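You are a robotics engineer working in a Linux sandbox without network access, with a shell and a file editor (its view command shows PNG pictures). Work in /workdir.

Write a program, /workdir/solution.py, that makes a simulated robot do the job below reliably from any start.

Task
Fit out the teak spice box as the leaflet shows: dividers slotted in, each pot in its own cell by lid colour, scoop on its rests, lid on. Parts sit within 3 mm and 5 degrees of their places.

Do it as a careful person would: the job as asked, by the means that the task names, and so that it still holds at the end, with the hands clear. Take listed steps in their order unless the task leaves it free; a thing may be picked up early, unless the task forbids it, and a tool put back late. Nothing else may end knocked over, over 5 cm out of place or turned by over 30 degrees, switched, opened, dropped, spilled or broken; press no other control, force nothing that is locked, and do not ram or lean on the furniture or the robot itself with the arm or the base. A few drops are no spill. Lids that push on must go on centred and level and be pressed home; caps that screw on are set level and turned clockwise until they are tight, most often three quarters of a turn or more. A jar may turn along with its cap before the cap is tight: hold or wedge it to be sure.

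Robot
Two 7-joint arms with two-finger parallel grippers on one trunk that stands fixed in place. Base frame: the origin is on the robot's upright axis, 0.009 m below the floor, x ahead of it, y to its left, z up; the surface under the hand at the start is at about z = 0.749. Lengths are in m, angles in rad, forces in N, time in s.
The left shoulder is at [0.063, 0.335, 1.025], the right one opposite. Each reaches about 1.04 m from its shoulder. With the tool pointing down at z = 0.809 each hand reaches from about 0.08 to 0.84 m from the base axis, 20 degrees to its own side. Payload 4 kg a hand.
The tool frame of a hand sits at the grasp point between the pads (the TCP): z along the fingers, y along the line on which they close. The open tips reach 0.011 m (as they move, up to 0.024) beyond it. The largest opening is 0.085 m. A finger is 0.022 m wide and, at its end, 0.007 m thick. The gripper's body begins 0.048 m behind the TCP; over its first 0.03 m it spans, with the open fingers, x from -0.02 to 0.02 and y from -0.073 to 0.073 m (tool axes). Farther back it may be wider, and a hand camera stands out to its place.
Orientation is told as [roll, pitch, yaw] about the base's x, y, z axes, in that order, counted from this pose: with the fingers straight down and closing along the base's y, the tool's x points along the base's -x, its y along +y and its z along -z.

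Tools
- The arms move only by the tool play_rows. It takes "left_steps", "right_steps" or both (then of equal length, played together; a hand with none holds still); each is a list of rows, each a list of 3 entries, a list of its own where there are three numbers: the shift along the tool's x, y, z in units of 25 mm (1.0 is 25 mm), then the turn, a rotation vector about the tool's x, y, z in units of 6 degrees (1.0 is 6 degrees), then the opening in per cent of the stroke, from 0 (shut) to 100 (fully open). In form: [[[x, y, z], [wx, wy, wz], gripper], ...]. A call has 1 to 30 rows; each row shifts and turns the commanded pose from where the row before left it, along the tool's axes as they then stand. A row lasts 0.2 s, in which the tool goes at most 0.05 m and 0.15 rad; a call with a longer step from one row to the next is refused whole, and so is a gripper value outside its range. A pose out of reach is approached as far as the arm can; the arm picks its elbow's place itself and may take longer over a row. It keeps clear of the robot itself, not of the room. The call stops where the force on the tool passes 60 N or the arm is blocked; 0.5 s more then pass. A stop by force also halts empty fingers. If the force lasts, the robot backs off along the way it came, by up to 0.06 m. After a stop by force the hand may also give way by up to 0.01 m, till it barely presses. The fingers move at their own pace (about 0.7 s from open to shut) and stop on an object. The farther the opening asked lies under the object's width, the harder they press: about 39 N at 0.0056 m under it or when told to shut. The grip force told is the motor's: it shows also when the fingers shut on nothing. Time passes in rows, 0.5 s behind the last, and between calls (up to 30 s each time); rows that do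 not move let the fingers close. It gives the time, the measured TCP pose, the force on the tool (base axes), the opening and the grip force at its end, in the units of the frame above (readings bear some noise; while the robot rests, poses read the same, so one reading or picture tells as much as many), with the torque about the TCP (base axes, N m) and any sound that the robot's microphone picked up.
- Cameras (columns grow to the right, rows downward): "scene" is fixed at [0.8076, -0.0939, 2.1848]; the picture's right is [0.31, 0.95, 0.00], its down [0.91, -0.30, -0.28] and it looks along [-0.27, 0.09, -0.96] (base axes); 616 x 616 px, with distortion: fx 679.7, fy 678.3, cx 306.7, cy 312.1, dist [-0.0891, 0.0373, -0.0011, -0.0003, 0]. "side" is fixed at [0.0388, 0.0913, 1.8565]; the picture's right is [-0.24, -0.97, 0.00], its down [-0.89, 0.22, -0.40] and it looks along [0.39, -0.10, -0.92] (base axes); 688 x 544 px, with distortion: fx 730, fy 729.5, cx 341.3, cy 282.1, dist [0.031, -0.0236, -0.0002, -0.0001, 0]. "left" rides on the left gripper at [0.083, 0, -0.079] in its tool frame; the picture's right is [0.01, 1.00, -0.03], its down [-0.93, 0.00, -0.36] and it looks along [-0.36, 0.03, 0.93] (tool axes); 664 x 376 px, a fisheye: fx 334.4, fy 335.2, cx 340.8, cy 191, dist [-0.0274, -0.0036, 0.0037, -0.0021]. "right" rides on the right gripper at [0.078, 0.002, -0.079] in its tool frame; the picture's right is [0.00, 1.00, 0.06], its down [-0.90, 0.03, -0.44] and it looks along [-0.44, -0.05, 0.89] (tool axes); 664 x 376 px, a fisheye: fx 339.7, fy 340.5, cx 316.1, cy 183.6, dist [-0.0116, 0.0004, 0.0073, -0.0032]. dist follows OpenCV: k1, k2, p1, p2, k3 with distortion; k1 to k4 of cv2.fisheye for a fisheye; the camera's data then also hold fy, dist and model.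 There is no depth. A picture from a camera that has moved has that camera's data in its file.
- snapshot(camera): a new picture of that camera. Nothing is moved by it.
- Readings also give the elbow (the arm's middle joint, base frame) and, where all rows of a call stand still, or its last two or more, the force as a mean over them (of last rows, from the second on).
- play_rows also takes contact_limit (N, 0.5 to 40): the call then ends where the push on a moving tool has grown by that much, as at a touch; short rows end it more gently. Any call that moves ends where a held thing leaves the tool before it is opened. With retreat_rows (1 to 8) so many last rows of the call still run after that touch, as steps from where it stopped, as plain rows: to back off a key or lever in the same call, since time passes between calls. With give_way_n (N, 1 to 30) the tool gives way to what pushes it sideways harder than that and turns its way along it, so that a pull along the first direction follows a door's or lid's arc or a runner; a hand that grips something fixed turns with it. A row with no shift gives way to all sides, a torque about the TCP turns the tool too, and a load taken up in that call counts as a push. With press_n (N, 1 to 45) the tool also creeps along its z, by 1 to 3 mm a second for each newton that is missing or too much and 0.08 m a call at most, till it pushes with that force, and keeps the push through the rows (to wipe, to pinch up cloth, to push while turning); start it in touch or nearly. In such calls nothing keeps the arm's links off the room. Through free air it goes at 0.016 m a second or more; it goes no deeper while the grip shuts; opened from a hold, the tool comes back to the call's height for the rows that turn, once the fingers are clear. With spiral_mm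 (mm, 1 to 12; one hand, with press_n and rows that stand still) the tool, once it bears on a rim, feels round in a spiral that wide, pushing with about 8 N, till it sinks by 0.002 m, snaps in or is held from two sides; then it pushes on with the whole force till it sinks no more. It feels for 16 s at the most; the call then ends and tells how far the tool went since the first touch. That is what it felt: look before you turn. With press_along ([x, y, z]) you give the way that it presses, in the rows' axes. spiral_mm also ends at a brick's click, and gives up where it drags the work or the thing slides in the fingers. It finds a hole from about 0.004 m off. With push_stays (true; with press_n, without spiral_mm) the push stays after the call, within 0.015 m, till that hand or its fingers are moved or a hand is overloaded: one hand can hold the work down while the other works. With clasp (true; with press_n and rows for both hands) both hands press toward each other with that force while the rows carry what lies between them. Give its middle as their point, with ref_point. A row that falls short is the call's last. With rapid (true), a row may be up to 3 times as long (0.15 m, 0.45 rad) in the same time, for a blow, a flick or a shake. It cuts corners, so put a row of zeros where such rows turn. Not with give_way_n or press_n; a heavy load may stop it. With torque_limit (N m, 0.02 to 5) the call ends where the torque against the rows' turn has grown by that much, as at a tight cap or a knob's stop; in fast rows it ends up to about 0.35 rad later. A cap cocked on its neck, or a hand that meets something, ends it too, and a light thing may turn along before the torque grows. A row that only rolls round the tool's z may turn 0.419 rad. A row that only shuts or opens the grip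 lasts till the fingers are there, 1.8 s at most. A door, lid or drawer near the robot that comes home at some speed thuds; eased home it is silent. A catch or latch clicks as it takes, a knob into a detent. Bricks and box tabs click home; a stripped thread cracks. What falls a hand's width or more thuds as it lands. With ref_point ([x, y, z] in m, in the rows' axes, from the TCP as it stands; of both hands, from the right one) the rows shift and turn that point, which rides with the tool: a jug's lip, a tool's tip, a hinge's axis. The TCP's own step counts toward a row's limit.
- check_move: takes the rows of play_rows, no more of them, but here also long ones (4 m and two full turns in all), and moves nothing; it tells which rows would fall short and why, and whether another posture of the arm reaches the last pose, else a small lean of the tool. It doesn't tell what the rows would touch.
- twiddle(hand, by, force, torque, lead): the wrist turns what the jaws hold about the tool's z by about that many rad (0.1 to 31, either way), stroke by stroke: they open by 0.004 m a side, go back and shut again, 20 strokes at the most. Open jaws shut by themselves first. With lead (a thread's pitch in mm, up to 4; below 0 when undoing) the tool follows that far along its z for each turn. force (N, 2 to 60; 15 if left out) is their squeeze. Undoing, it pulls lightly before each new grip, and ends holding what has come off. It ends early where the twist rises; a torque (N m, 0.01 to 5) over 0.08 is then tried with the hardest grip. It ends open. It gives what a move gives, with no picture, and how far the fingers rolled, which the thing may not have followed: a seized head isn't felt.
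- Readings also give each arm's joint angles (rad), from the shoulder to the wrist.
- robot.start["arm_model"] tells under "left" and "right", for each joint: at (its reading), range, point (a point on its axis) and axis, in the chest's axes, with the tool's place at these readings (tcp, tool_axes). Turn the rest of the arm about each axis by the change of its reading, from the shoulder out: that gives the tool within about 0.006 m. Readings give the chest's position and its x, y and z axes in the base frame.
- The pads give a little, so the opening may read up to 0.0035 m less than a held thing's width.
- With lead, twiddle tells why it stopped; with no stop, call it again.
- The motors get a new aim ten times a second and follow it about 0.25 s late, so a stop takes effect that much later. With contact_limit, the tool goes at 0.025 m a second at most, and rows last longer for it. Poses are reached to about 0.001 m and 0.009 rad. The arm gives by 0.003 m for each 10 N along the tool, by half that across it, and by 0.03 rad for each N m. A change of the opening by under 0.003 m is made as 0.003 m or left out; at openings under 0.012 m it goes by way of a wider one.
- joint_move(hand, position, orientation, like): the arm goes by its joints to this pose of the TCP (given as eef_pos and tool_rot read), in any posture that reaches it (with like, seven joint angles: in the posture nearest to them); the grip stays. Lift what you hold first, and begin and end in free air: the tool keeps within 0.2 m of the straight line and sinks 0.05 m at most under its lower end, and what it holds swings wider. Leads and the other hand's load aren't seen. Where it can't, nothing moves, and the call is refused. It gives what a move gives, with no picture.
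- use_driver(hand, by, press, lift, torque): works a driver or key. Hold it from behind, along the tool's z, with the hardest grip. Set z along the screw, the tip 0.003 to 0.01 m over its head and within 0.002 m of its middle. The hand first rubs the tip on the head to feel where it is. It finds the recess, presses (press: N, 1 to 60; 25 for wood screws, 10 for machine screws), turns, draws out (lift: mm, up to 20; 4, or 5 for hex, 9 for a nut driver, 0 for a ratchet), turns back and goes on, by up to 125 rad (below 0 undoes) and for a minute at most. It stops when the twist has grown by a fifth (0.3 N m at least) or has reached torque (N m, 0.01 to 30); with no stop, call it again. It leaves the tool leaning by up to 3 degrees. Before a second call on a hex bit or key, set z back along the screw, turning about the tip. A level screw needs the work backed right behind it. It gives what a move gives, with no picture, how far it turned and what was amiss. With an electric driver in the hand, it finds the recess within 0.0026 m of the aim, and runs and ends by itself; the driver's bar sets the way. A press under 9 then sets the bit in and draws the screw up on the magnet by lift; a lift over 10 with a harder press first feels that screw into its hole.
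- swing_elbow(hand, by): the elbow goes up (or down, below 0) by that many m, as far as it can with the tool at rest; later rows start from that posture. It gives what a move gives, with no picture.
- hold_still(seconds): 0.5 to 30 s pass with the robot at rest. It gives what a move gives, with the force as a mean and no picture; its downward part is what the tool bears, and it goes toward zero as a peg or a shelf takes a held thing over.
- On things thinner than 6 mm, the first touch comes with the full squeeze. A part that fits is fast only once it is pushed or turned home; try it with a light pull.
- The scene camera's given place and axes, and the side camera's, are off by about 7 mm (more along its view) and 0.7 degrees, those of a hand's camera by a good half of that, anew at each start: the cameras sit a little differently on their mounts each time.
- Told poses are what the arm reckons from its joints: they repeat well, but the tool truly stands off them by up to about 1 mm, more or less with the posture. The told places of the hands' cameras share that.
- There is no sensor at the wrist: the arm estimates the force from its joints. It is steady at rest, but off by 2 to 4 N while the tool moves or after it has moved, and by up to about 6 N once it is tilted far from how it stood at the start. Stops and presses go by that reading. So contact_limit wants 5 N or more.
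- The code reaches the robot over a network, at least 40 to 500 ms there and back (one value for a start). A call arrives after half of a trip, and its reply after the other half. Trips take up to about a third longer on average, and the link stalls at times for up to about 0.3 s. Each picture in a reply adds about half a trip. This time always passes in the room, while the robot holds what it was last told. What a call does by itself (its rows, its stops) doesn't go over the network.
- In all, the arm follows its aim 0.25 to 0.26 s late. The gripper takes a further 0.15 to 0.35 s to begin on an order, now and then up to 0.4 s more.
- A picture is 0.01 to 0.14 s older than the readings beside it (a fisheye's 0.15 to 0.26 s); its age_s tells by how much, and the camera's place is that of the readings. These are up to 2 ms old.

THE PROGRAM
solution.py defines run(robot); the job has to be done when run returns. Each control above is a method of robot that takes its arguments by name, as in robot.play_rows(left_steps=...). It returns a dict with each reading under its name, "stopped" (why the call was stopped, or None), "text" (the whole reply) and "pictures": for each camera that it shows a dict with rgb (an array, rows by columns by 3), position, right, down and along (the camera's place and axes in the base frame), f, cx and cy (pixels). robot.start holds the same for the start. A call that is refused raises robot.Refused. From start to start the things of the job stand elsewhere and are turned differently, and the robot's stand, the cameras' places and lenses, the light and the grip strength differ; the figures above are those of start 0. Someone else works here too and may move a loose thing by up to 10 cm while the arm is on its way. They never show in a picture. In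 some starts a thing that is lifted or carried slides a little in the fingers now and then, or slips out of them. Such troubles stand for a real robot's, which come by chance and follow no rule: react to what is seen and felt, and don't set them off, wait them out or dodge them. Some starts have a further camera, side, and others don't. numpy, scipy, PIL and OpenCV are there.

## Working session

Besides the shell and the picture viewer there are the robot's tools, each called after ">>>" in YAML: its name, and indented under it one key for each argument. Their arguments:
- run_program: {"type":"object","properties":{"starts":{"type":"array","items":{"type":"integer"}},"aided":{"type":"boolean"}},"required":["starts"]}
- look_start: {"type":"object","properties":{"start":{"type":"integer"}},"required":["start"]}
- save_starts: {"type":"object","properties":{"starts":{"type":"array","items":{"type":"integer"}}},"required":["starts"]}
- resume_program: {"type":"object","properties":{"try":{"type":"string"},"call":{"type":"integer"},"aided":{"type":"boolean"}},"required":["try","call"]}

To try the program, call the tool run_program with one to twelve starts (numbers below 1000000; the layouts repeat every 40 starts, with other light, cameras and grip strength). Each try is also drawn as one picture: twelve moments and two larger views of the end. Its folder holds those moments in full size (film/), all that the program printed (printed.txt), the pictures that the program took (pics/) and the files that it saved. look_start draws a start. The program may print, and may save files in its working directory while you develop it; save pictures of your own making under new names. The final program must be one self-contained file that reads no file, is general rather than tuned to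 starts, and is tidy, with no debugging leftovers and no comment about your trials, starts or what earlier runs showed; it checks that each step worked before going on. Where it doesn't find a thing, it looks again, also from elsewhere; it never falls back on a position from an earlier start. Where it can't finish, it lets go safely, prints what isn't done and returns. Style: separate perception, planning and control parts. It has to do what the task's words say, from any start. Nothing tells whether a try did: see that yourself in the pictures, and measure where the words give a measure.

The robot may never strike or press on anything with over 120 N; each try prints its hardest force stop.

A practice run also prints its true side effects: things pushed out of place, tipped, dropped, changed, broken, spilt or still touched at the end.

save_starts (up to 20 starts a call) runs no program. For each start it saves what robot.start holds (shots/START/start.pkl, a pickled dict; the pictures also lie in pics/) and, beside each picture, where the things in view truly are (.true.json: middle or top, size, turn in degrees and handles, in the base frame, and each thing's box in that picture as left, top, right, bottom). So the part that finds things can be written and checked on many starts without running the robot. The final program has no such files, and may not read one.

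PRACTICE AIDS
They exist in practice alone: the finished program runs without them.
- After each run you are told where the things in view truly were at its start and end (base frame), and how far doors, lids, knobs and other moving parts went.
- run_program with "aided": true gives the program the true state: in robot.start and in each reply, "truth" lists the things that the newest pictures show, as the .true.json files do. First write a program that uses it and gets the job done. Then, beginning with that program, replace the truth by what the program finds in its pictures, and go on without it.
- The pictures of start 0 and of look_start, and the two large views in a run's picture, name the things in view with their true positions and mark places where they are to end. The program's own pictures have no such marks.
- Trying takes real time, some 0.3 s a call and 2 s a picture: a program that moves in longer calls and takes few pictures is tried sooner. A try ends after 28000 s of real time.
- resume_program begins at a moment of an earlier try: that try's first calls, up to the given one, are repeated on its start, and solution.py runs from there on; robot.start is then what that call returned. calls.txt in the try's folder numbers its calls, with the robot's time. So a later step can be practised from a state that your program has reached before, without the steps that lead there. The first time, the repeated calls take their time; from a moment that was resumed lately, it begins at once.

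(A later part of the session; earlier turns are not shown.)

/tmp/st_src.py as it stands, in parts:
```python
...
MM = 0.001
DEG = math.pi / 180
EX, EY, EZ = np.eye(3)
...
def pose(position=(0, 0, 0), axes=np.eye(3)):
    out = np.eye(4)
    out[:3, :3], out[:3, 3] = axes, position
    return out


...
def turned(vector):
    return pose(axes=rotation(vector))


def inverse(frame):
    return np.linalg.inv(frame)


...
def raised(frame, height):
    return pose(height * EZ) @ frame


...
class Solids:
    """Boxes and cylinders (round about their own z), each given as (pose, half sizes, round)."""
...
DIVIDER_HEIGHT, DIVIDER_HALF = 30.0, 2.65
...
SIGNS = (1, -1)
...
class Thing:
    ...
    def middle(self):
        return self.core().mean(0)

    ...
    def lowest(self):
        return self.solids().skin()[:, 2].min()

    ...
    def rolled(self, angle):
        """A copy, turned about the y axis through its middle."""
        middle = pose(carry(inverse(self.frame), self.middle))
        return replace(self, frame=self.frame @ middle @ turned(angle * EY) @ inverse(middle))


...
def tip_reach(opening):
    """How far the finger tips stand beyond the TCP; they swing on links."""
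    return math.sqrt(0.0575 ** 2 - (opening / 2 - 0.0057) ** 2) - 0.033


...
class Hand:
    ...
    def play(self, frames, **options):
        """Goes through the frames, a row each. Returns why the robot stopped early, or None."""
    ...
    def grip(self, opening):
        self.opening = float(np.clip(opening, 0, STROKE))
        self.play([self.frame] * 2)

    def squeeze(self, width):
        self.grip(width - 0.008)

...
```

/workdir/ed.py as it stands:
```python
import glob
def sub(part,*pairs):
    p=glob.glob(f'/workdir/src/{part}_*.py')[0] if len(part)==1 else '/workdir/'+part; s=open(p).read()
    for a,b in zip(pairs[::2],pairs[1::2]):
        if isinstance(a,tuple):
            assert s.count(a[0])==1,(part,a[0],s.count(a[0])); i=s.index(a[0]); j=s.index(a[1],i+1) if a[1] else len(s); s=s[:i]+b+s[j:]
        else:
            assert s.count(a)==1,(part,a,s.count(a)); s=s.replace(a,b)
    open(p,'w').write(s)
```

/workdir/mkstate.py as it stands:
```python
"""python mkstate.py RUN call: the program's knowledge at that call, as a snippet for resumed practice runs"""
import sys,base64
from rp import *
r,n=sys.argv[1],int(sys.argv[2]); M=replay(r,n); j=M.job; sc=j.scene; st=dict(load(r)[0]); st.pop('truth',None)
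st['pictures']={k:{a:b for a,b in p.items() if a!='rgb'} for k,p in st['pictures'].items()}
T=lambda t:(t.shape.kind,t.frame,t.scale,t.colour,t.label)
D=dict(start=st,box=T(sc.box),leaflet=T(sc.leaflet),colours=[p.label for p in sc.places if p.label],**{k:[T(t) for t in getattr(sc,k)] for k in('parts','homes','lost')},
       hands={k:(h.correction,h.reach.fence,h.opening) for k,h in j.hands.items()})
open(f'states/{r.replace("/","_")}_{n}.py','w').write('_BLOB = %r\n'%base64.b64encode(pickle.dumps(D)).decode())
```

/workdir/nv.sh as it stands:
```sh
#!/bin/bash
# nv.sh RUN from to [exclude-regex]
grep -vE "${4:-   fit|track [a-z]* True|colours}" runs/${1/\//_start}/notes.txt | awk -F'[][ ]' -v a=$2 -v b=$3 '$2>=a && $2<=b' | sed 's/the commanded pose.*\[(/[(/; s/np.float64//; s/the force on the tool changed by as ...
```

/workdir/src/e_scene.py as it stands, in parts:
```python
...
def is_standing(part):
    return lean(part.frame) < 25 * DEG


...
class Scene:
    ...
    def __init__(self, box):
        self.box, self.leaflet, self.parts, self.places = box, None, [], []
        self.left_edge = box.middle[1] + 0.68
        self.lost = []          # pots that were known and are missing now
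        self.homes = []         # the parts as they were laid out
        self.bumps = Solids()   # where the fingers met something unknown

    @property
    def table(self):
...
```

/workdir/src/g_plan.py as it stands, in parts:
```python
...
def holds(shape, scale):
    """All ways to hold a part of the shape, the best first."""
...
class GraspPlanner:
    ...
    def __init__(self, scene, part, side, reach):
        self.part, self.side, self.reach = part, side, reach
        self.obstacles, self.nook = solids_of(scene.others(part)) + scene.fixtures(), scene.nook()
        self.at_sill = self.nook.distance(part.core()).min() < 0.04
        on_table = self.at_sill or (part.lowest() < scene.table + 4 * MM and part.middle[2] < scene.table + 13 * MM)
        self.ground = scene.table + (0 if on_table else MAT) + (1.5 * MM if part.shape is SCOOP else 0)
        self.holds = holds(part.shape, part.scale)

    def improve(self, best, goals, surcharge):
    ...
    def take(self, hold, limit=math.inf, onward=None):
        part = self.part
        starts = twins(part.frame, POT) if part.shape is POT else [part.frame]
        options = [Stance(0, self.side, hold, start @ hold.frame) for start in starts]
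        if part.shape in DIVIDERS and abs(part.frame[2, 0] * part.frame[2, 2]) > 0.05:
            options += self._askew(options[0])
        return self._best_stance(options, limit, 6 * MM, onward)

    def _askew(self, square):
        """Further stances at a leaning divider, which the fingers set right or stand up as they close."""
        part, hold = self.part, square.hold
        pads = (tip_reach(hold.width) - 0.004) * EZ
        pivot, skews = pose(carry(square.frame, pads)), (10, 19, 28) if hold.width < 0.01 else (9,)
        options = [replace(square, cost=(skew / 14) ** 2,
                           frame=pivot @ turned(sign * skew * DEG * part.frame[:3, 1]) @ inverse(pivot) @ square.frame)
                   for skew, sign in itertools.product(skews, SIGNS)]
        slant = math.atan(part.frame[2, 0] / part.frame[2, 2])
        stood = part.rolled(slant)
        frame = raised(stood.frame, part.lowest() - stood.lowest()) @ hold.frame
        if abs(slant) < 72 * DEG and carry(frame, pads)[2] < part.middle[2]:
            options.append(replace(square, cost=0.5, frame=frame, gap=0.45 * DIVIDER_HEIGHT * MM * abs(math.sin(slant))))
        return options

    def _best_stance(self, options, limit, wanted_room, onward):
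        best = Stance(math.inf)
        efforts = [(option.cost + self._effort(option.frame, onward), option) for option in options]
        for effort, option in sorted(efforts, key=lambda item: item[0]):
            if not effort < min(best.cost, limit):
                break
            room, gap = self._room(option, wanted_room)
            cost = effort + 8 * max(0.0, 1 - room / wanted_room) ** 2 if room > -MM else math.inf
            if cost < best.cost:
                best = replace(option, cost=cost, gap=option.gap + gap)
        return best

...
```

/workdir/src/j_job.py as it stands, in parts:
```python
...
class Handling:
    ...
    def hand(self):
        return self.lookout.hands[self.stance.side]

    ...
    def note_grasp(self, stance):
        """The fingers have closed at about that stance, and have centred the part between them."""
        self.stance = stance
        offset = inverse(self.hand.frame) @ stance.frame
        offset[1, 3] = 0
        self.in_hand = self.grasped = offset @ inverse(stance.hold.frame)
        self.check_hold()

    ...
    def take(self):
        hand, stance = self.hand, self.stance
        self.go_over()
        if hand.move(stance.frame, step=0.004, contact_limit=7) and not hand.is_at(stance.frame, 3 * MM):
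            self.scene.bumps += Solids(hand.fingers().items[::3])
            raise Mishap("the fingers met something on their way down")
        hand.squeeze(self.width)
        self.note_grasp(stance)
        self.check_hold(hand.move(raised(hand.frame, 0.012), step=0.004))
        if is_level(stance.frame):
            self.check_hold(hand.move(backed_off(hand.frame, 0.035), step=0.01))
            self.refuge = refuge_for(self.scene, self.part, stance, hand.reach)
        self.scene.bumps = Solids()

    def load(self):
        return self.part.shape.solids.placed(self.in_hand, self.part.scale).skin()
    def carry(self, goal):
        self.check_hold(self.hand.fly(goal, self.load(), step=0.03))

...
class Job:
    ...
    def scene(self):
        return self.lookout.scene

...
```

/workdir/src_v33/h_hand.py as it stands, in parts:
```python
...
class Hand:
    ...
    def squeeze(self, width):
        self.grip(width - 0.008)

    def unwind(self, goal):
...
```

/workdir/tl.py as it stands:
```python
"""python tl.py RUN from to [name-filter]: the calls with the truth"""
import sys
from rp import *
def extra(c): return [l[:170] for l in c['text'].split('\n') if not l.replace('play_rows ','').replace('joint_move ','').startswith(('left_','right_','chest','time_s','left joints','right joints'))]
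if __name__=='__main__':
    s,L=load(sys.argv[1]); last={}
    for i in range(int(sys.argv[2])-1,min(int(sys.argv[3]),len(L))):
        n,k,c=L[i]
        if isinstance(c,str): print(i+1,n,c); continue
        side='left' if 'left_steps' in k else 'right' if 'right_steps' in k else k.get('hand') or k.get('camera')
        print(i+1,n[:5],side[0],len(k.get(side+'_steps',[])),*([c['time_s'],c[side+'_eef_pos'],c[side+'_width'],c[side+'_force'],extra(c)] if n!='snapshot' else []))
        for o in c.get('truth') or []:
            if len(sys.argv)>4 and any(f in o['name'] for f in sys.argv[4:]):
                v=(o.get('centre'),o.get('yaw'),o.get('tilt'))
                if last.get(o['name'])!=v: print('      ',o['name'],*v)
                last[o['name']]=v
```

```bash
cd /workdir && X="   fit|colours|track .*True|survey|inspect|lose|lead|====="; ./nv.sh 034/251 0 50 "$X"; python tl.py 034/251 5 10; ./nv.sh 035/249 0 100 "$X"; python tl.py 035/249 6 11; python tl.py 035/249 33 37; python tl.py 035/249 58 66
```

```text
[3 413s] take cost 9.15: right cost 0.63 gap 23.82031413386652 yaw -266 tilt 20 hold [ 0. -22.54 0.77] -> left cost 0.04 gap 6.0 yaw -190 tilt 10 hold [-0. 13.05 37.15] MEETING [ 0.44 -0.02 
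[7 455s] width 4.8 of 4.8 err [ 0.75 -0.14 0.79 0.05 -0.1 0.04] force [-2.4, -0.1, 0.7]
[23 501s] width 4.8 of 4.8 err [-0.36 0.39 -0.23 -0.26 -0.18 -0.37] force [1.5, 1.3, 3.1]
[37 533s] inserted [ 0.58 -0.24 -0.45 0.33 -0.26 0.06] force [-1.8, -0.3, 6.0] width 4.8
[42 539s] RESULT left short divider [ 0.89 -0.78 0.26 -0.69 0.05 0.15]
[42 539s] PRINT dev stop
[44 548s] PRINT not done: back long divider, front long divider, blue pot, red pot, black pot, yellow pot, orange pot, purple pot, white pot, green pot, grey pot, teal pot, pink pot, brown p
[44 548s] PRINT real 256 cpu 71 elbow (0.3161, 13)
5 play_ r 5 449.7 [0.3132, -0.4196, 0.8046] 0.0525 [-1.8, 1.1, 3.7] []
6 play_ r 13 452.9 [0.3147, -0.4203, 0.7705] 0.0525 [-0.7, 0.5, 2.4] []
7 play_ r 2 455.0 [0.3147, -0.4204, 0.7706] 0.0048 [-2.4, -0.1, 0.7] []
8 play_ r 8 457.3 [0.3147, -0.42, 0.7834] 0.0048 [0.7, 0.8, -0.7] []
9 play_ r 8 459.6 [0.3147, -0.4203, 0.8831] 0.0048 [-1.2, 1.0, -0.9] []
10 play_ r 27 465.7 [0.411, -0.2113, 0.9812] 0.0048 [-1.7, -1.5, 0.5] []
[3 567s] take cost 8.05: left cost 0.84 gap 6.0 yaw -92 tilt 18 hold [-22.6 16.31 13.59] -> right cost 0.27 gap 6.0 yaw -81 tilt 20 hold [ -0. -25.32 37.45] MEETING [0.43 0.01 0.9 ]
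[8 617s] width 21.1 of 27.2 err [-1.71 -0.1 2.27 -0.25 0.54 -0.04] force [-6.9, 1.3, 2.5]
[11 623s] PRINT front long divider: it is not between the fingers
[28 689s] add long divider 0.77 [422.2 270.6 761.4] lean 118.4 x [-0.47 0.02 -0.88] z [ 0.88 -0.03 -0.47] None
[28 689s] RESULT front long divider None
[31 732s] take cost 10.19: right cost 0.56 gap 23.921748414078973 yaw -92 tilt 10 hold [ 0. 13.12 1.13] -> left cost 0.09 gap 6.0 yaw -261 tilt 10 hold [ -0. -22.23 37.2 ] MEETING [ 0.44 -0.
[35 775s] width 25.9 of 4.8 err [-0.42 -0.41 0.48 0.37 0.1 -0.18] force [0.0, -2.3, 1.4]
[38 781s] PRINT front long divider: it is not between the fingers
[53 845s] add long divider 0.73 [422.8 270.5 766. ] lean 179.9 x [-1. 0.03 0. ] z [-0. -0. -1.] None
[53 845s] RESULT front long divider None
[58 893s] take cost 7.78: right cost 0.09 gap 12.0 yaw -92 tilt 20 hold [ 0. 10.02 -10.26] -> left cost 0.15 gap 4.0 yaw -261 tilt 0 hold [ 0. -16.31 36.19] MEETING [ 0.44 -0.01 0.97]
[64 941s] width 4.8 of 4.8 err [-0.2 0.33 1.21 -0.11 0.03 -0.35] force [-0.1, -2.5, 3.0]
[79 987s] width 4.8 of 4.8 err [-0.39 0.13 0.38 -0.2 -0.1 0.16] force [0.0, 1.6, -0.1]
[95 1034s] inserted [-0.24 0.69 -0.24 -0.29 0.58 0.11] force [-0.9, -0.2, 3.1] width 4.8
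[100 1040s] RESULT front long divider [-0.61 0.5 -0.86 -0.19 0.76 0.07]
[100 1040s] PRINT dev stop
6 play_ l 5 611.3 [0.4402, 0.2857, 0.8154] 0.0397 [-0.2, -1.4, -1.2] []
7 play_ l 13 614.8 [0.4301, 0.2858, 0.783] 0.0397 [-0.5, -2.4, -1.3] []
8 play_ l 2 616.7 [0.4274, 0.286, 0.7849] 0.0211 [-6.9, 1.3, 2.5] []
9 play_ l 2 619.4 [0.427, 0.2861, 0.7853] 0.0387 [-1.1, -0.4, -1.1] []
10 play_ l 7 621.7 [0.4391, 0.2851, 0.8115] 0.0387 [-1.1, 0.4, -1.1] []
11 play_ l 4 623.4 [0.4369, 0.2867, 0.8539] 0.0387 [0.7, -0.5, -1.4] []
33 play_ r 5 769.5 [0.4219, 0.2836, 0.8134] 0.0525 [-0.1, -1.2, 0.7] []
34 play_ r 13 773.0 [0.4219, 0.2829, 0.7788] 0.0525 [0.0, -3.2, 0.5] []
35 play_ r 2 775.3 [0.4217, 0.283, 0.7791] 0.0259 [0.0, -2.3, 1.4] []
36 play_ r 2 777.4 [0.4218, 0.283, 0.7792] 0.0528 [1.0, -1.8, 0.9] []
37 play_ r 7 779.7 [0.4221, 0.2836, 0.8092] 0.0528 [1.3, -1.7, -0.2] []
58 snaps r 0
59 play_ r 12 927.3 [0.4206, 0.2719, 0.8746] 0.0291 [0.3, -1.5, 1.7] []
60 joint r 0 930.3 [0.4207, 0.273, 0.8734] 0.0291 [-1.9, -2.4, 2.2] []
61 play_ r 12 933.6 [0.4228, 0.2808, 0.8596] 0.0291 [-0.6, -0.4, 0.3] []
62 play_ r 5 935.5 [0.4223, 0.2799, 0.8242] 0.0291 [0.3, -2.0, 1.8] []
63 play_ r 13 939.1 [0.4223, 0.2807, 0.791] 0.0291 [-0.3, -2.5, 3.0] []
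64 play_ r 2 941.0 [0.4224, 0.2807, 0.7911] 0.0048 [-0.1, -2.5, 3.0] []
65 play_ r 8 943.5 [0.4224, 0.2801, 0.8029] 0.0048 [1.2, -0.9, 1.1] []
66 play_ r 7 945.9 [0.4216, 0.2801, 0.8853] 0.0048 [-0.2, -1.7, 0.3] []
```

```bash
cd /workdir && python - <<'E'
from ed import sub
sub('e', """        self.bumps = Solids()   # where the fingers met something unknown
""", """        self.bumps = Solids()   # where the fingers met something unknown
        self.fumbles = []       # the widths of the holds that failed since a part was last lifted
""")
sub('g', """        self.holds = holds(part.shape, part.scale)
""", """        self.holds, self.fumbles = holds(part.shape, part.scale), scene.fumbles
""", """        return self._best_stance(options, limit, 6 * MM, onward)
""", """        doubt = 4 * self.fumbles.count(hold.width) if not is_standing(part) else 0
        best = self._best_stance(options, limit - doubt, 6 * MM, onward)
        return replace(best, cost=best.cost + doubt)
""",
("        part, hold = self.part, square.hold\n", "    def _best_stance"), """        part, hold = self.part, square.hold
        slant, pads = math.atan(part.frame[2, 0] / part.frame[2, 2]), (tip_reach(hold.width) - 0.004) * EZ
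        is_flat, pivot = abs(slant) > 72 * DEG, pose(carry(square.frame, pads))
        skews = (10, 19, 28) if hold.width < 0.01 else (9,) if is_flat else ()
        options = [replace(square, cost=(skew / 14) ** 2,
                           frame=pivot @ turned(sign * skew * DEG * part.frame[:3, 1]) @ inverse(pivot) @ square.frame)
                   for skew, sign in itertools.product(skews, SIGNS)]
        stood, spread = part.rolled(slant), 0.45 * DIVIDER_HEIGHT * MM * abs(math.sin(slant))
        frame = raised(stood.frame, part.lowest() - stood.lowest()) @ hold.frame
        if not is_flat and carry(frame, pads)[2] < part.middle[2]:
            options.append(replace(square, cost=0.5, frame=frame, gap=spread))
        return options

""")
sub('h', """        self.grip(width - 0.008)
""", """        \"\"\"Closes the fingers on a part, and gives one that turns between them the time to do so.\"\"\"
        self.grip(width - 0.008)
        if self.width > width + 0.003:
            self.play([self.frame] * 12)
""")
sub('j', """        hand.squeeze(self.width)
        self.note_grasp(stance)
""", """        self.scene.fumbles.append(self.width)
        hand.squeeze(self.width)
        self.note_grasp(stance)
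""", """        self.scene.bumps = Solids()

    def load""", """        self.scene.bumps, self.scene.fumbles = Solids(), []

    def load""")
E
grep -n "PRINT\|STOP.*left the" runs/026_start175/notes.txt | cut -c1-100; (timeout 560 python mkstate.py 033/245 641 & timeout 560 python mkstate.py 033/245 203; wait); ls states
```

```text
144:[225 510s] PRINT black pot: the fingers met something on their way down
196:[293 686s] STOP stopped in row 4 (left hand): the held thing left the tool; the commanded pose i
197:[296 690s] PRINT orange pot: it is not between the fingers
268:[425 1247s] PRINT orange pot: it was not found
392:[671 1975s] STOP stopped in row 4 (left hand): the held thing left the tool; the commanded pose 
393:[674 1980s] PRINT brown pot: it is not between the fingers
425:[732 2179s] PRINT orange pot: it was not found
453:[822 2546s] PRINT orange pot: it was not found
483:[935 2997s] PRINT the orange pot could not be fitted
484:[936 3018s] PRINT not done: orange pot, scoop, lid
485:[936 3018s] PRINT real 4318 cpu 992 elbow (0.386, 896)
026_180_558.py
026_193_453.py
031_237_194.py
033_245_203.py
033_245_641.py
033_249_173.py
033_251_125.py
```

```bash
cd /workdir && ls && wc -l src/*.py && diff -r src_v33 src | head -400
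```

```text
__pycache__
ba.py
base.py
bowl.py
bowl2.py
cal0.pkl
dev.py
devtail.py
drift.py
dump.py
ed.py
ends.py
er.py
er2.py
er3.py
er4.py
er5.py
er6.py
er7.py
er8.py
ex1.py
ex2.py
ex3.py
ex4.py
exp_tail.py
fake.py
geo.py
jl.py
kin.py
leaf0.pkl
lib.py
m1.py
m2.py
m3.py
meas.py
mk.sh
mkres.py
mkstate.py
mont.py
nv.sh
pics
pv.py
q.py
q2.py
refine.py
resume_tail.py
rolls.sh
rp.py
runs
sc.py
sd.py
shots
slides.py
slips.py
solution.py
sr.py
src
src_v1
src_v33
st.py
start0
states
sv.py
t1.py
t2.py
t3.py
t4.py
t5.py
t6.py
t7.py
t8.py
t9.py
tb.py
tl.py
tp.py
tri.py
v
   148 src/a_geometry.py
   238 src/b_shapes.py
    66 src/c_view.py
   213 src/d_fit.py
   361 src/e_scene.py
   231 src/f_reach.py
   374 src/g_plan.py
   145 src/h_hand.py
   169 src/i_look.py
   396 src/j_job.py
  2341 total
diff -r src_v33/e_scene.py src/e_scene.py
7a8
> SILL_DEPTH, SILL_HEIGHTS = 57, (112, 133)       # in mm from the wall and the table
41c42
<     POT: Search([Rests((1, 10, 20, 30, 41, 53, 66), (0, 25, 48, 70, 90, 110, 132, 155, 180))],
---
>     POT: Search([Rests((1, 10, 20, 30, 41, 53, 66), (0, 25, 48, 70, 90, 110, 132, 155, 180)), Rests((-9,), (90,))],
139c140
<         self.left_edge = box.middle[1] + 0.67
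---
>         self.left_edge = box.middle[1] + 0.68
142a144
>         self.fumbles = []       # the widths of the holds that failed since a part was last lifted
150a153,157
>     def at_wall(self, *blocks):
>         """The blocks, counted from the foot of the wall that runs along the table's left edge."""
>         edge = max([self.left_edge] + [part.solids().skin()[:, 1].max() for part in self.parts])
>         return Solids(block((-2000, 2000), *spans) for spans in blocks).placed(pose((0, edge, self.table)))
> 
152,156c159,165
<         """The leaflet, and the wall that runs along the table's left edge with its window sill."""
<         edge = max([self.left_edge] + [part.middle[1] + 0.024 for part in self.parts])
<         wall = Solids([block((-2000, 2000), (0, 100), (0, 2000))]).placed(pose(edge * EY))
<         sill = Solids([block((-2000, 2000), (-15, 100), (110, 135))]).placed(pose((0, self.left_edge, self.table)))
<         return wall + sill + solids_of(filter(None, [self.leaflet]))
---
>         """The leaflet, the wall and its window sill."""
>         wall = self.at_wall(((0, 100), (0, 2000)), ((-SILL_DEPTH, 0), SILL_HEIGHTS))
>         return wall + solids_of(filter(None, [self.leaflet]))
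> 
>     def nook(self):
>         """The space under the window sill."""
>         return self.at_wall(((-SILL_DEPTH, 0), (0, SILL_HEIGHTS[0])))
326c335
<         sunk = part.lowest() < self.table - 3 * MM
---
>         sunk = part.lowest() < self.table - 3 * MM and part.middle[1] < self.left_edge - 0.04
diff -r src_v33/f_reach.py src/f_reach.py
89a90,91
>         if wrist[1] > self.fence[1]:
>             overhang = max(overhang, self.overhang(self.shoulder + self._links(frame)[0]))
169a172
>         ways = []
174,176c177,181
<             if swept[..., 2].min() > level - 0.004 and rooms.min() > 0.7 * min(rooms[0], rooms[-1], 0.04):
<                 break
<         return ends
---
>             is_above = swept[..., 2].min() > level - 0.004
>             if is_above and rooms.min() > 0.7 * min(rooms[0], rooms[-1], 0.04):
>                 return ends
>             ways.append((is_above + rooms.min() - 0.1 * least, ends))
>         return max(ways, key=lambda way: way[0])[1]
191c196
<     """A frame that faces the target, swung about it and drawn back as far as reach and obstacles demand."""
---
>     """A frame that faces the target, swung about it and drawn back as far as reach, room and a free sight demand."""
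193c198
<     changes = itertools.product(range(-54, 55, 3), range(0, 37, 6), range(-60, 61, 30), (0, 0.08, 0.16))
---
>     changes = itertools.product(range(-54, 55, 3), range(0, 67, 6), range(-60, 61, 30), (0, 0.08, 0.16))
198c203,204
<         if strain < best[0] and obstacles.near(frame[:3, 3], 0.2).distance(carry(frame, OPEN_HAND)).min() > 0.025:
---
>         sight = target + np.outer(np.arange(0.08, 0.2, 0.015), unit(carry(frame, mount[:3, 3]) - target))
>         if strain < best[0] and all(obstacles.distance(one).min() > 0.025 for one in (sight, carry(frame, OPEN_HAND))):
diff -r src_v33/g_plan.py src/g_plan.py
90c90,91
<                 Grip(3, pose((-10, 0, POT_HEIGHT / 2)) @ ends, POT_HEIGHT, 0)]
---
>                 Grip(3, pose((-10, 0, POT_HEIGHT / 2)) @ ends, POT_HEIGHT, 0),
>                 *(Grip(4, pose((short, 14, POT_HEIGHT / 2)) @ ends, POT_HEIGHT, 10) for short in (-2, 3))]
101a103,104
>     by_faces += [Grip((along / 22) ** 2 + 2, across(15, along, roll, 14.3), 2 * DIVIDER_HALF, 20)
>                  for along, roll in itertools.product(alongs, (0, 180))]
134a138,142
> def is_level(frame):
>     """Whether the tool comes from the side rather than from above."""
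>     return frame[2, 2] > -0.45
> 
> 
136c144,146
<     """The tool's frame drawn back as nearly upward as the planes of its pads allow."""
---
>     """The tool's frame drawn back as nearly upward as the planes of its pads allow, or else out from under the sill."""
>     if is_level(frame):
>         return frame @ pose(-(distance + SILL_DEPTH * MM) * EZ)
169,170c179,181
<         self.obstacles = solids_of(scene.others(part)) + scene.fixtures()
<         on_table = part.lowest() < scene.table + 4 * MM and part.middle[2] < scene.table + 13 * MM
---
>         self.obstacles, self.nook = solids_of(scene.others(part)) + scene.fixtures(), scene.nook()
>         self.at_sill = self.nook.distance(part.core()).min() < 0.04
>         on_table = self.at_sill or (part.lowest() < scene.table + 4 * MM and part.middle[2] < scene.table + 13 * MM)
172c183
<         self.holds = holds(part.shape, part.scale)
---
>         self.holds, self.fumbles = holds(part.shape, part.scale), scene.fumbles
192c203
<         return self._best_stance(hold, [(0, frame) for frame in frames], limit, 3.5 * MM, None)
---
>         return self._best_stance([Stance(0, self.side, hold, frame) for frame in frames], limit, 3.5 * MM, None)
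195d205
<         """The best stance for a hold. A leaning divider may be taken askew, as the fingers set it right."""
198c208
<         options = [(0, start @ hold.frame) for start in starts]
---
>         options = [Stance(0, self.side, hold, start @ hold.frame) for start in starts]
200,204c210,228
<             square = options[0][1]
<             tips = pose(carry(square, (tip_reach(hold.width) - 0.004) * EZ))
<             options += [((skew / 14) ** 2, tips @ turned(skew * DEG * part.frame[:3, 1]) @ inverse(tips) @ square)
<                         for skew in (-28, -19, -10, 10, 19, 28)]
<         return self._best_stance(hold, options, limit, 6 * MM, onward)
---
>             options += self._askew(options[0])
>         doubt = 4 * self.fumbles.count(hold.width) if not is_standing(part) else 0
>         best = self._best_stance(options, limit - doubt, 6 * MM, onward)
>         return replace(best, cost=best.cost + doubt)
> 
>     def _askew(self, square):
>         """Further stances at a leaning divider, which the fingers set right or stand up as they close."""
>         part, hold = self.part, square.hold
>         slant, pads = math.atan(part.frame[2, 0] / part.frame[2, 2]), (tip_reach(hold.width) - 0.004) * EZ
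>         is_flat, pivot = abs(slant) > 72 * DEG, pose(carry(square.frame, pads))
>         skews = (10, 19, 28) if hold.width < 0.01 else (9,) if is_flat else ()
>         options = [replace(square, cost=(skew / 14) ** 2,
>                            frame=pivot @ turned(sign * skew * DEG * part.frame[:3, 1]) @ inverse(pivot) @ square.frame)
>                    for skew, sign in itertools.product(skews, SIGNS)]
>         stood, spread = part.rolled(slant), 0.45 * DIVIDER_HEIGHT * MM * abs(math.sin(slant))
>         frame = raised(stood.frame, part.lowest() - stood.lowest()) @ hold.frame
>         if not is_flat and carry(frame, pads)[2] < part.middle[2]:
>             options.append(replace(square, cost=0.5, frame=frame, gap=spread))
>         return options
206c230
<     def _best_stance(self, hold, options, limit, wanted_room, onward):
---
>     def _best_stance(self, options, limit, wanted_room, onward):
208,209c232,233
<         efforts = [(skew + self._effort(frame, onward), skew, frame) for skew, frame in options]
<         for effort, skew, frame in sorted(efforts, key=lambda item: item[0]):
---
>         efforts = [(option.cost + self._effort(option.frame, onward), option) for option in options]
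>         for effort, option in sorted(efforts, key=lambda item: item[0]):
212,213c236
<             obstacles = self.obstacles + self.part.solids() if skew else self.obstacles
<             room, gap = self._room(frame, hold.width, wanted_room, obstacles)
---
>             room, gap = self._room(option, wanted_room)
216c239
<                 best = Stance(cost, self.side, hold, frame, gap)
---
>                 best = replace(option, cost=cost, gap=option.gap + gap)
220c243
<         if frame[2, 2] > -0.45:
---
>         if frame[2, 2] > -0.15 or (is_level(frame) and not self.at_sill):
225c248
<         strain = max(reach.strain(frame), reach.strain(raised(frame, self.LIFT)))
---
>         strain = max(reach.strain(frame), reach.strain(raised(backed_off(frame, 0), self.LIFT)))
229,230c252,258
<     def _room(self, frame, width, wanted, obstacles):
<         """The least room on either side of the fingers, with the gap that makes it largest."""
---
>     def _room(self, stance, wanted):
>         """The least room on either side of the fingers, with the further gap that makes it largest."""
>         frame, width, obstacles = stance.frame, stance.hold.width + 2 * stance.gap, self.obstacles
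>         if stance.cost:
>             obstacles += self.part.solids()
>         if not is_level(frame):
>             obstacles += self.nook
235c263
<         sinking = tip_reach(width) * frame[2, 2]
---
>         sinking = tip_reach(stance.hold.width) * frame[2, 2]
342,346c370,374
< def refuge_for(scene, transfer, reach):
<     """A frame at which the hand that puts the part could set it down instead."""
<     put = transfer.put
<     spare = GraspPlanner(scene, transfer.part, put.side, reach).put(put.hold, spare_places(scene, transfer.part)[0])
<     return (spare if spare.hold else put).frame
---
> def refuge_for(scene, part, stance, reach):
>     """A frame at which the hand could set the part down, holding it as in that stance."""
>     planner = GraspPlanner(scene, part, stance.side, reach)
>     spares = (planner.put(stance.hold, goals) for goals in spare_places(scene, part))
>     return next((spare for spare in spares if spare.hold), stance).frame
diff -r src_v33/h_hand.py src/h_hand.py
81a82
>         """Closes the fingers on a part, and gives one that turns between them the time to do so."""
82a84,85
>         if self.width > width + 0.003:
>             self.play([self.frame] * 12)
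diff -r src_v33/j_job.py src/j_job.py
58a59
>         self.scene.fumbles.append(self.width)
62c63,66
<         self.scene.bumps = Solids()
---
>         if is_level(stance.frame):
>             self.check_hold(hand.move(backed_off(hand.frame, 0.035), step=0.01))
>             self.refuge = refuge_for(self.scene, self.part, stance, hand.reach)
>         self.scene.bumps, self.scene.fumbles = Solids(), []
91c95
<             self.refuge = refuge_for(self.scene, self.transfer, taker.reach)
---
>             self.refuge = refuge_for(self.scene, self.part, self.transfer.put, taker.reach)
```

```bash
cd /workdir && cat src/i_look.py
```

```text
# ======================================================================================
# Control: looking
# ======================================================================================

# Looks as (distance, yaw, pitch); those at a mat also tell how far ahead of its middle they aim.
CALIBRATION_LOOKS = ((0.31, 125, -15), (0.21, 85, 20), (0.36, 30, 30), (0.22, -15, 0), (0.30, -65, -10))
LEAFLET_LOOKS = (("right", 0.34, -150, -20), ("right", 0.38, -120, -10), ("left", 0.36, 110, -10))
MAT_LOOKS = ((-0.03, 0.35, -45, 15), (0.05, 0.35, 0, 12), (-0.11, 0.35, 15, 20), (-0.02, 0.35, 70, 14))
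WIDE_LOOKS = ((0.38, -120, 4), (0.38, -40, 4), (0.38, 40, 4), (0.38, 120, 4))
CLOSE_RANGE = {POT: 0.21, SHORT: 0.21, LONG: 0.23, SCOOP: 0.21, LID: 0.32}
MATS = {"right": (LID, SHORT), "left": (POT, LONG, SCOOP)}
SEARCH_AREAS = ((-0.03, 0), (-0.05, 0.3), (-0.05, -0.3), (0.05, 0.56), (0.3, 0.42), (0.05, -0.56), (0.3, -0.42))


class Mishap(Exception):
    """A step did not go as planned."""


class Lookout:
    """Takes the pictures, and keeps the scene up to date from them."""

    def __init__(self, robot, hands):
        self.robot, self.hands, self.scene = robot, hands, None
        self.variety = itertools.cycle((0, 22, -22))

    def snap(self, hand):
        picture = self.robot.snapshot(camera=hand.side)["pictures"][hand.side]
        blockers = hand.fingers() + hand.partner.fingers() + hand.partner.arm()
        return View(picture, hand.side, blockers, hand.correction)

    @staticmethod
    def aim(hand, target, distance, yaw, pitch):
        """The frame for a look. The yaw (degrees) tells how far the camera stands from ahead toward its arm's side."""
        axes = pointing_down((hand.sign * yaw - 180) * DEG, pitch * DEG)
        return looking(hand.reach, hand.mount, target, distance, axes, hand.obstacles)

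    def look(self, hand, *aim):
        hand.go_empty(self.aim(hand, *aim))
        return self.snap(hand)

    def look_round(self, target, looks, hand=None, turn=0):
        """Views from several sides, their yaws counted from the arm's own bearing."""
        hand = hand or self.hands["left" if target[1] > self.scene.box.middle[1] - 0.05 else "right"]
        hand.partner.park()
        turn += hand.sign * hand.reach.bearing(target) / DEG
        return [self.look(hand, target, distance, turn + yaw, pitch) for distance, yaw, pitch in looks]

    def look_closely(self, hand, part, yaw):
        """A look before a grasp with that yaw. A long part is seen broadside instead, so that both its ends show."""
        if part.shape in (SHORT, LONG, SCOOP):
            easiest = hand.reach.bearing(part.middle) - math.pi
            yaw = easiest + math.remainder(heading(part.frame[:3, 1]) + math.pi / 2 - easiest, math.pi)
        return self.look(hand, part.middle, CLOSE_RANGE[part.shape], hand.sign * (yaw / DEG + 180), 8)

    def watch(self, worker, frame, load):
        """Stands the other hand where it sees the load that the worker holds at that frame."""
        hand, skeleton = worker.partner, worker.reach.skeleton(frame)
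        if worker.is_gripping:
            skeleton = np.vstack([skeleton, worker.skeleton()])
        post = watch_post(hand.reach, hand.mount, hand.frame, load, frame, skeleton, solids_of(self.scene.others()))
        if not hand.is_at(post, 0.03):
            hand.go_empty(post)

    def warn_hands(self):
        """Tells the hands what they have to keep above and clear of."""
        for hand in self.hands.values():
            hand.level, hand.obstacles = self.scene.free_level(), self.scene.tall_things()

    def beside_box(self, ahead, left):
        return self.scene.box.middle + [ahead, left, 0.02]

    def get_bearings(self):
        """Finds the box and calibrates both cameras on it."""
        middle = np.array([0.55, 0.0, TABLE_GUESS + 0.03])
        for attempt in range(3):
            posts = {hand: self.aim(hand, middle + [0.04 * attempt, 0.13 * hand.sign, 0], 0.45, 60, 12)
                     for hand in self.hands.values()}
            for hand, post in posts.items():
                hand.unwind(post)
                hand.grip(STROKE)
            views = [self.snap(hand) for hand in posts]
            box = find_box(views, middle, 0.42)
            if box is None:
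                continue
            self.scene = Scene(box)
            self.warn_hands()
            for hand in reversed(posts):
                hand.reach.fence_by(box)
                views += self.look_round(self.beside_box(0, 0), CALIBRATION_LOOKS, hand)
            corrections = calibrate(box, views)
            if corrections:
                for side, correction in corrections.items():
                    self.hands[side].correction = correction
                self.scene.find_leaflet(views)
                return
        raise Mishap("the box was not found")

    def read_leaflet(self):
        for side, *aim in LEAFLET_LOOKS:
            hand, leaflet = self.hands[side], self.scene.leaflet
            self.warn_hands()
            hand.partner.park()
            target = leaflet.points((130, -30, 0)) if leaflet else self.beside_box(0.25, 0) + 0.09 * EZ
            view = self.look(hand, target, *aim)
            colours = self.scene.find_leaflet([view]) and self.scene.read_leaflet(view)
            if colours:
                return colours
        raise Mishap("the leaflet could not be read")

    def survey_mats(self):
        scene = self.scene
        centres = {side: self.beside_box(-0.05, 0.31 * hand.sign) for side, hand in self.hands.items()}
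        for side, shapes in MATS.items():
            hand = self.hands[side]
            self.warn_hands()
            hand.partner.park()
            views = [self.look(hand, centres[side] + ahead * EX, *aim) for ahead, *aim in MAT_LOOKS]
            scene.review(views, centres[side], 0.22)
            scene.seek(shapes, Chart(views, centres[side], (0.33, 0.3), 1.5 * MM), LAID_OUT)
        for side, shapes in MATS.items():
            if scene.missing().keys() & shapes:
                self.survey(centres[side], 0)
        scene.homes = [replace(part) for part in scene.parts]

    def inspect(self, point, shape, turn=0):
        """Looks closely from three sides at a spot where a missing part of the shape may lie."""
        views = self.look_round(point, [(CLOSE_RANGE[shape] + 0.025, yaw, 0) for yaw in (110, 0, -110)], turn=turn)
        half = length(shape.core[:, :3]).max() + (0.12 if shape is LID else 0.06)
        self.scene.review(views, point, 0.1)
        self.scene.seek([shape], Chart(views, point, half, 2 * MM), FALLEN)
        self.warn_hands()

    def survey(self, centre, turn, hints=()):
        """Looks over an area and follows up what may be a missing part. Tells whether the box was seen."""
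        scene, centre = self.scene, np.r_[centre[:2], self.scene.table + 0.03]
        views = self.look_round(centre, WIDE_LOOKS, turn=turn)
        box_seen = scene.review(views, centre, 0.24)
        chart = Chart(views, centre, 0.3, 3 * MM)
        for shape in scene.missing():
            leads = scene.leads(shape, chart) + [hint for hint in hints if hint.shape is shape]
            for lead in spread_out(leads, 0.05):
                if shape in scene.missing():
                    self.inspect(lead.middle, shape, turn)
        return box_seen

    def search(self, place, gone):
        """Surveys round a part that has gone, then the whole table until there is a part for the place."""
        scene, turn = self.scene, next(self.variety)
        if gone and self.survey(gone.middle, turn, [gone]) and not scene.missing():
            return
        for area in SEARCH_AREAS:
            self.survey(self.beside_box(*area), turn)
            if scene.part_at(place) or any(map(place.suits, scene.loose())):
                return

    def check_pots(self):
        """Looks whether every pot is still in its cell."""
        views = self.look_round(self.beside_box(0, 0), WIDE_LOOKS[1:3])
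        if not self.scene.review(views, self.scene.box.middle, 0.0):
            raise Mishap("the box is not seen where it was")
        for pot in self.scene.of_shape(POT):
            frame = pot.frame
            if self.scene.track(pot, views) is False:
                self.scene.lose(pot)
            pot.frame = frame
        if POT in self.scene.missing():
            raise Mishap("a pot is not seen in its cell")
```

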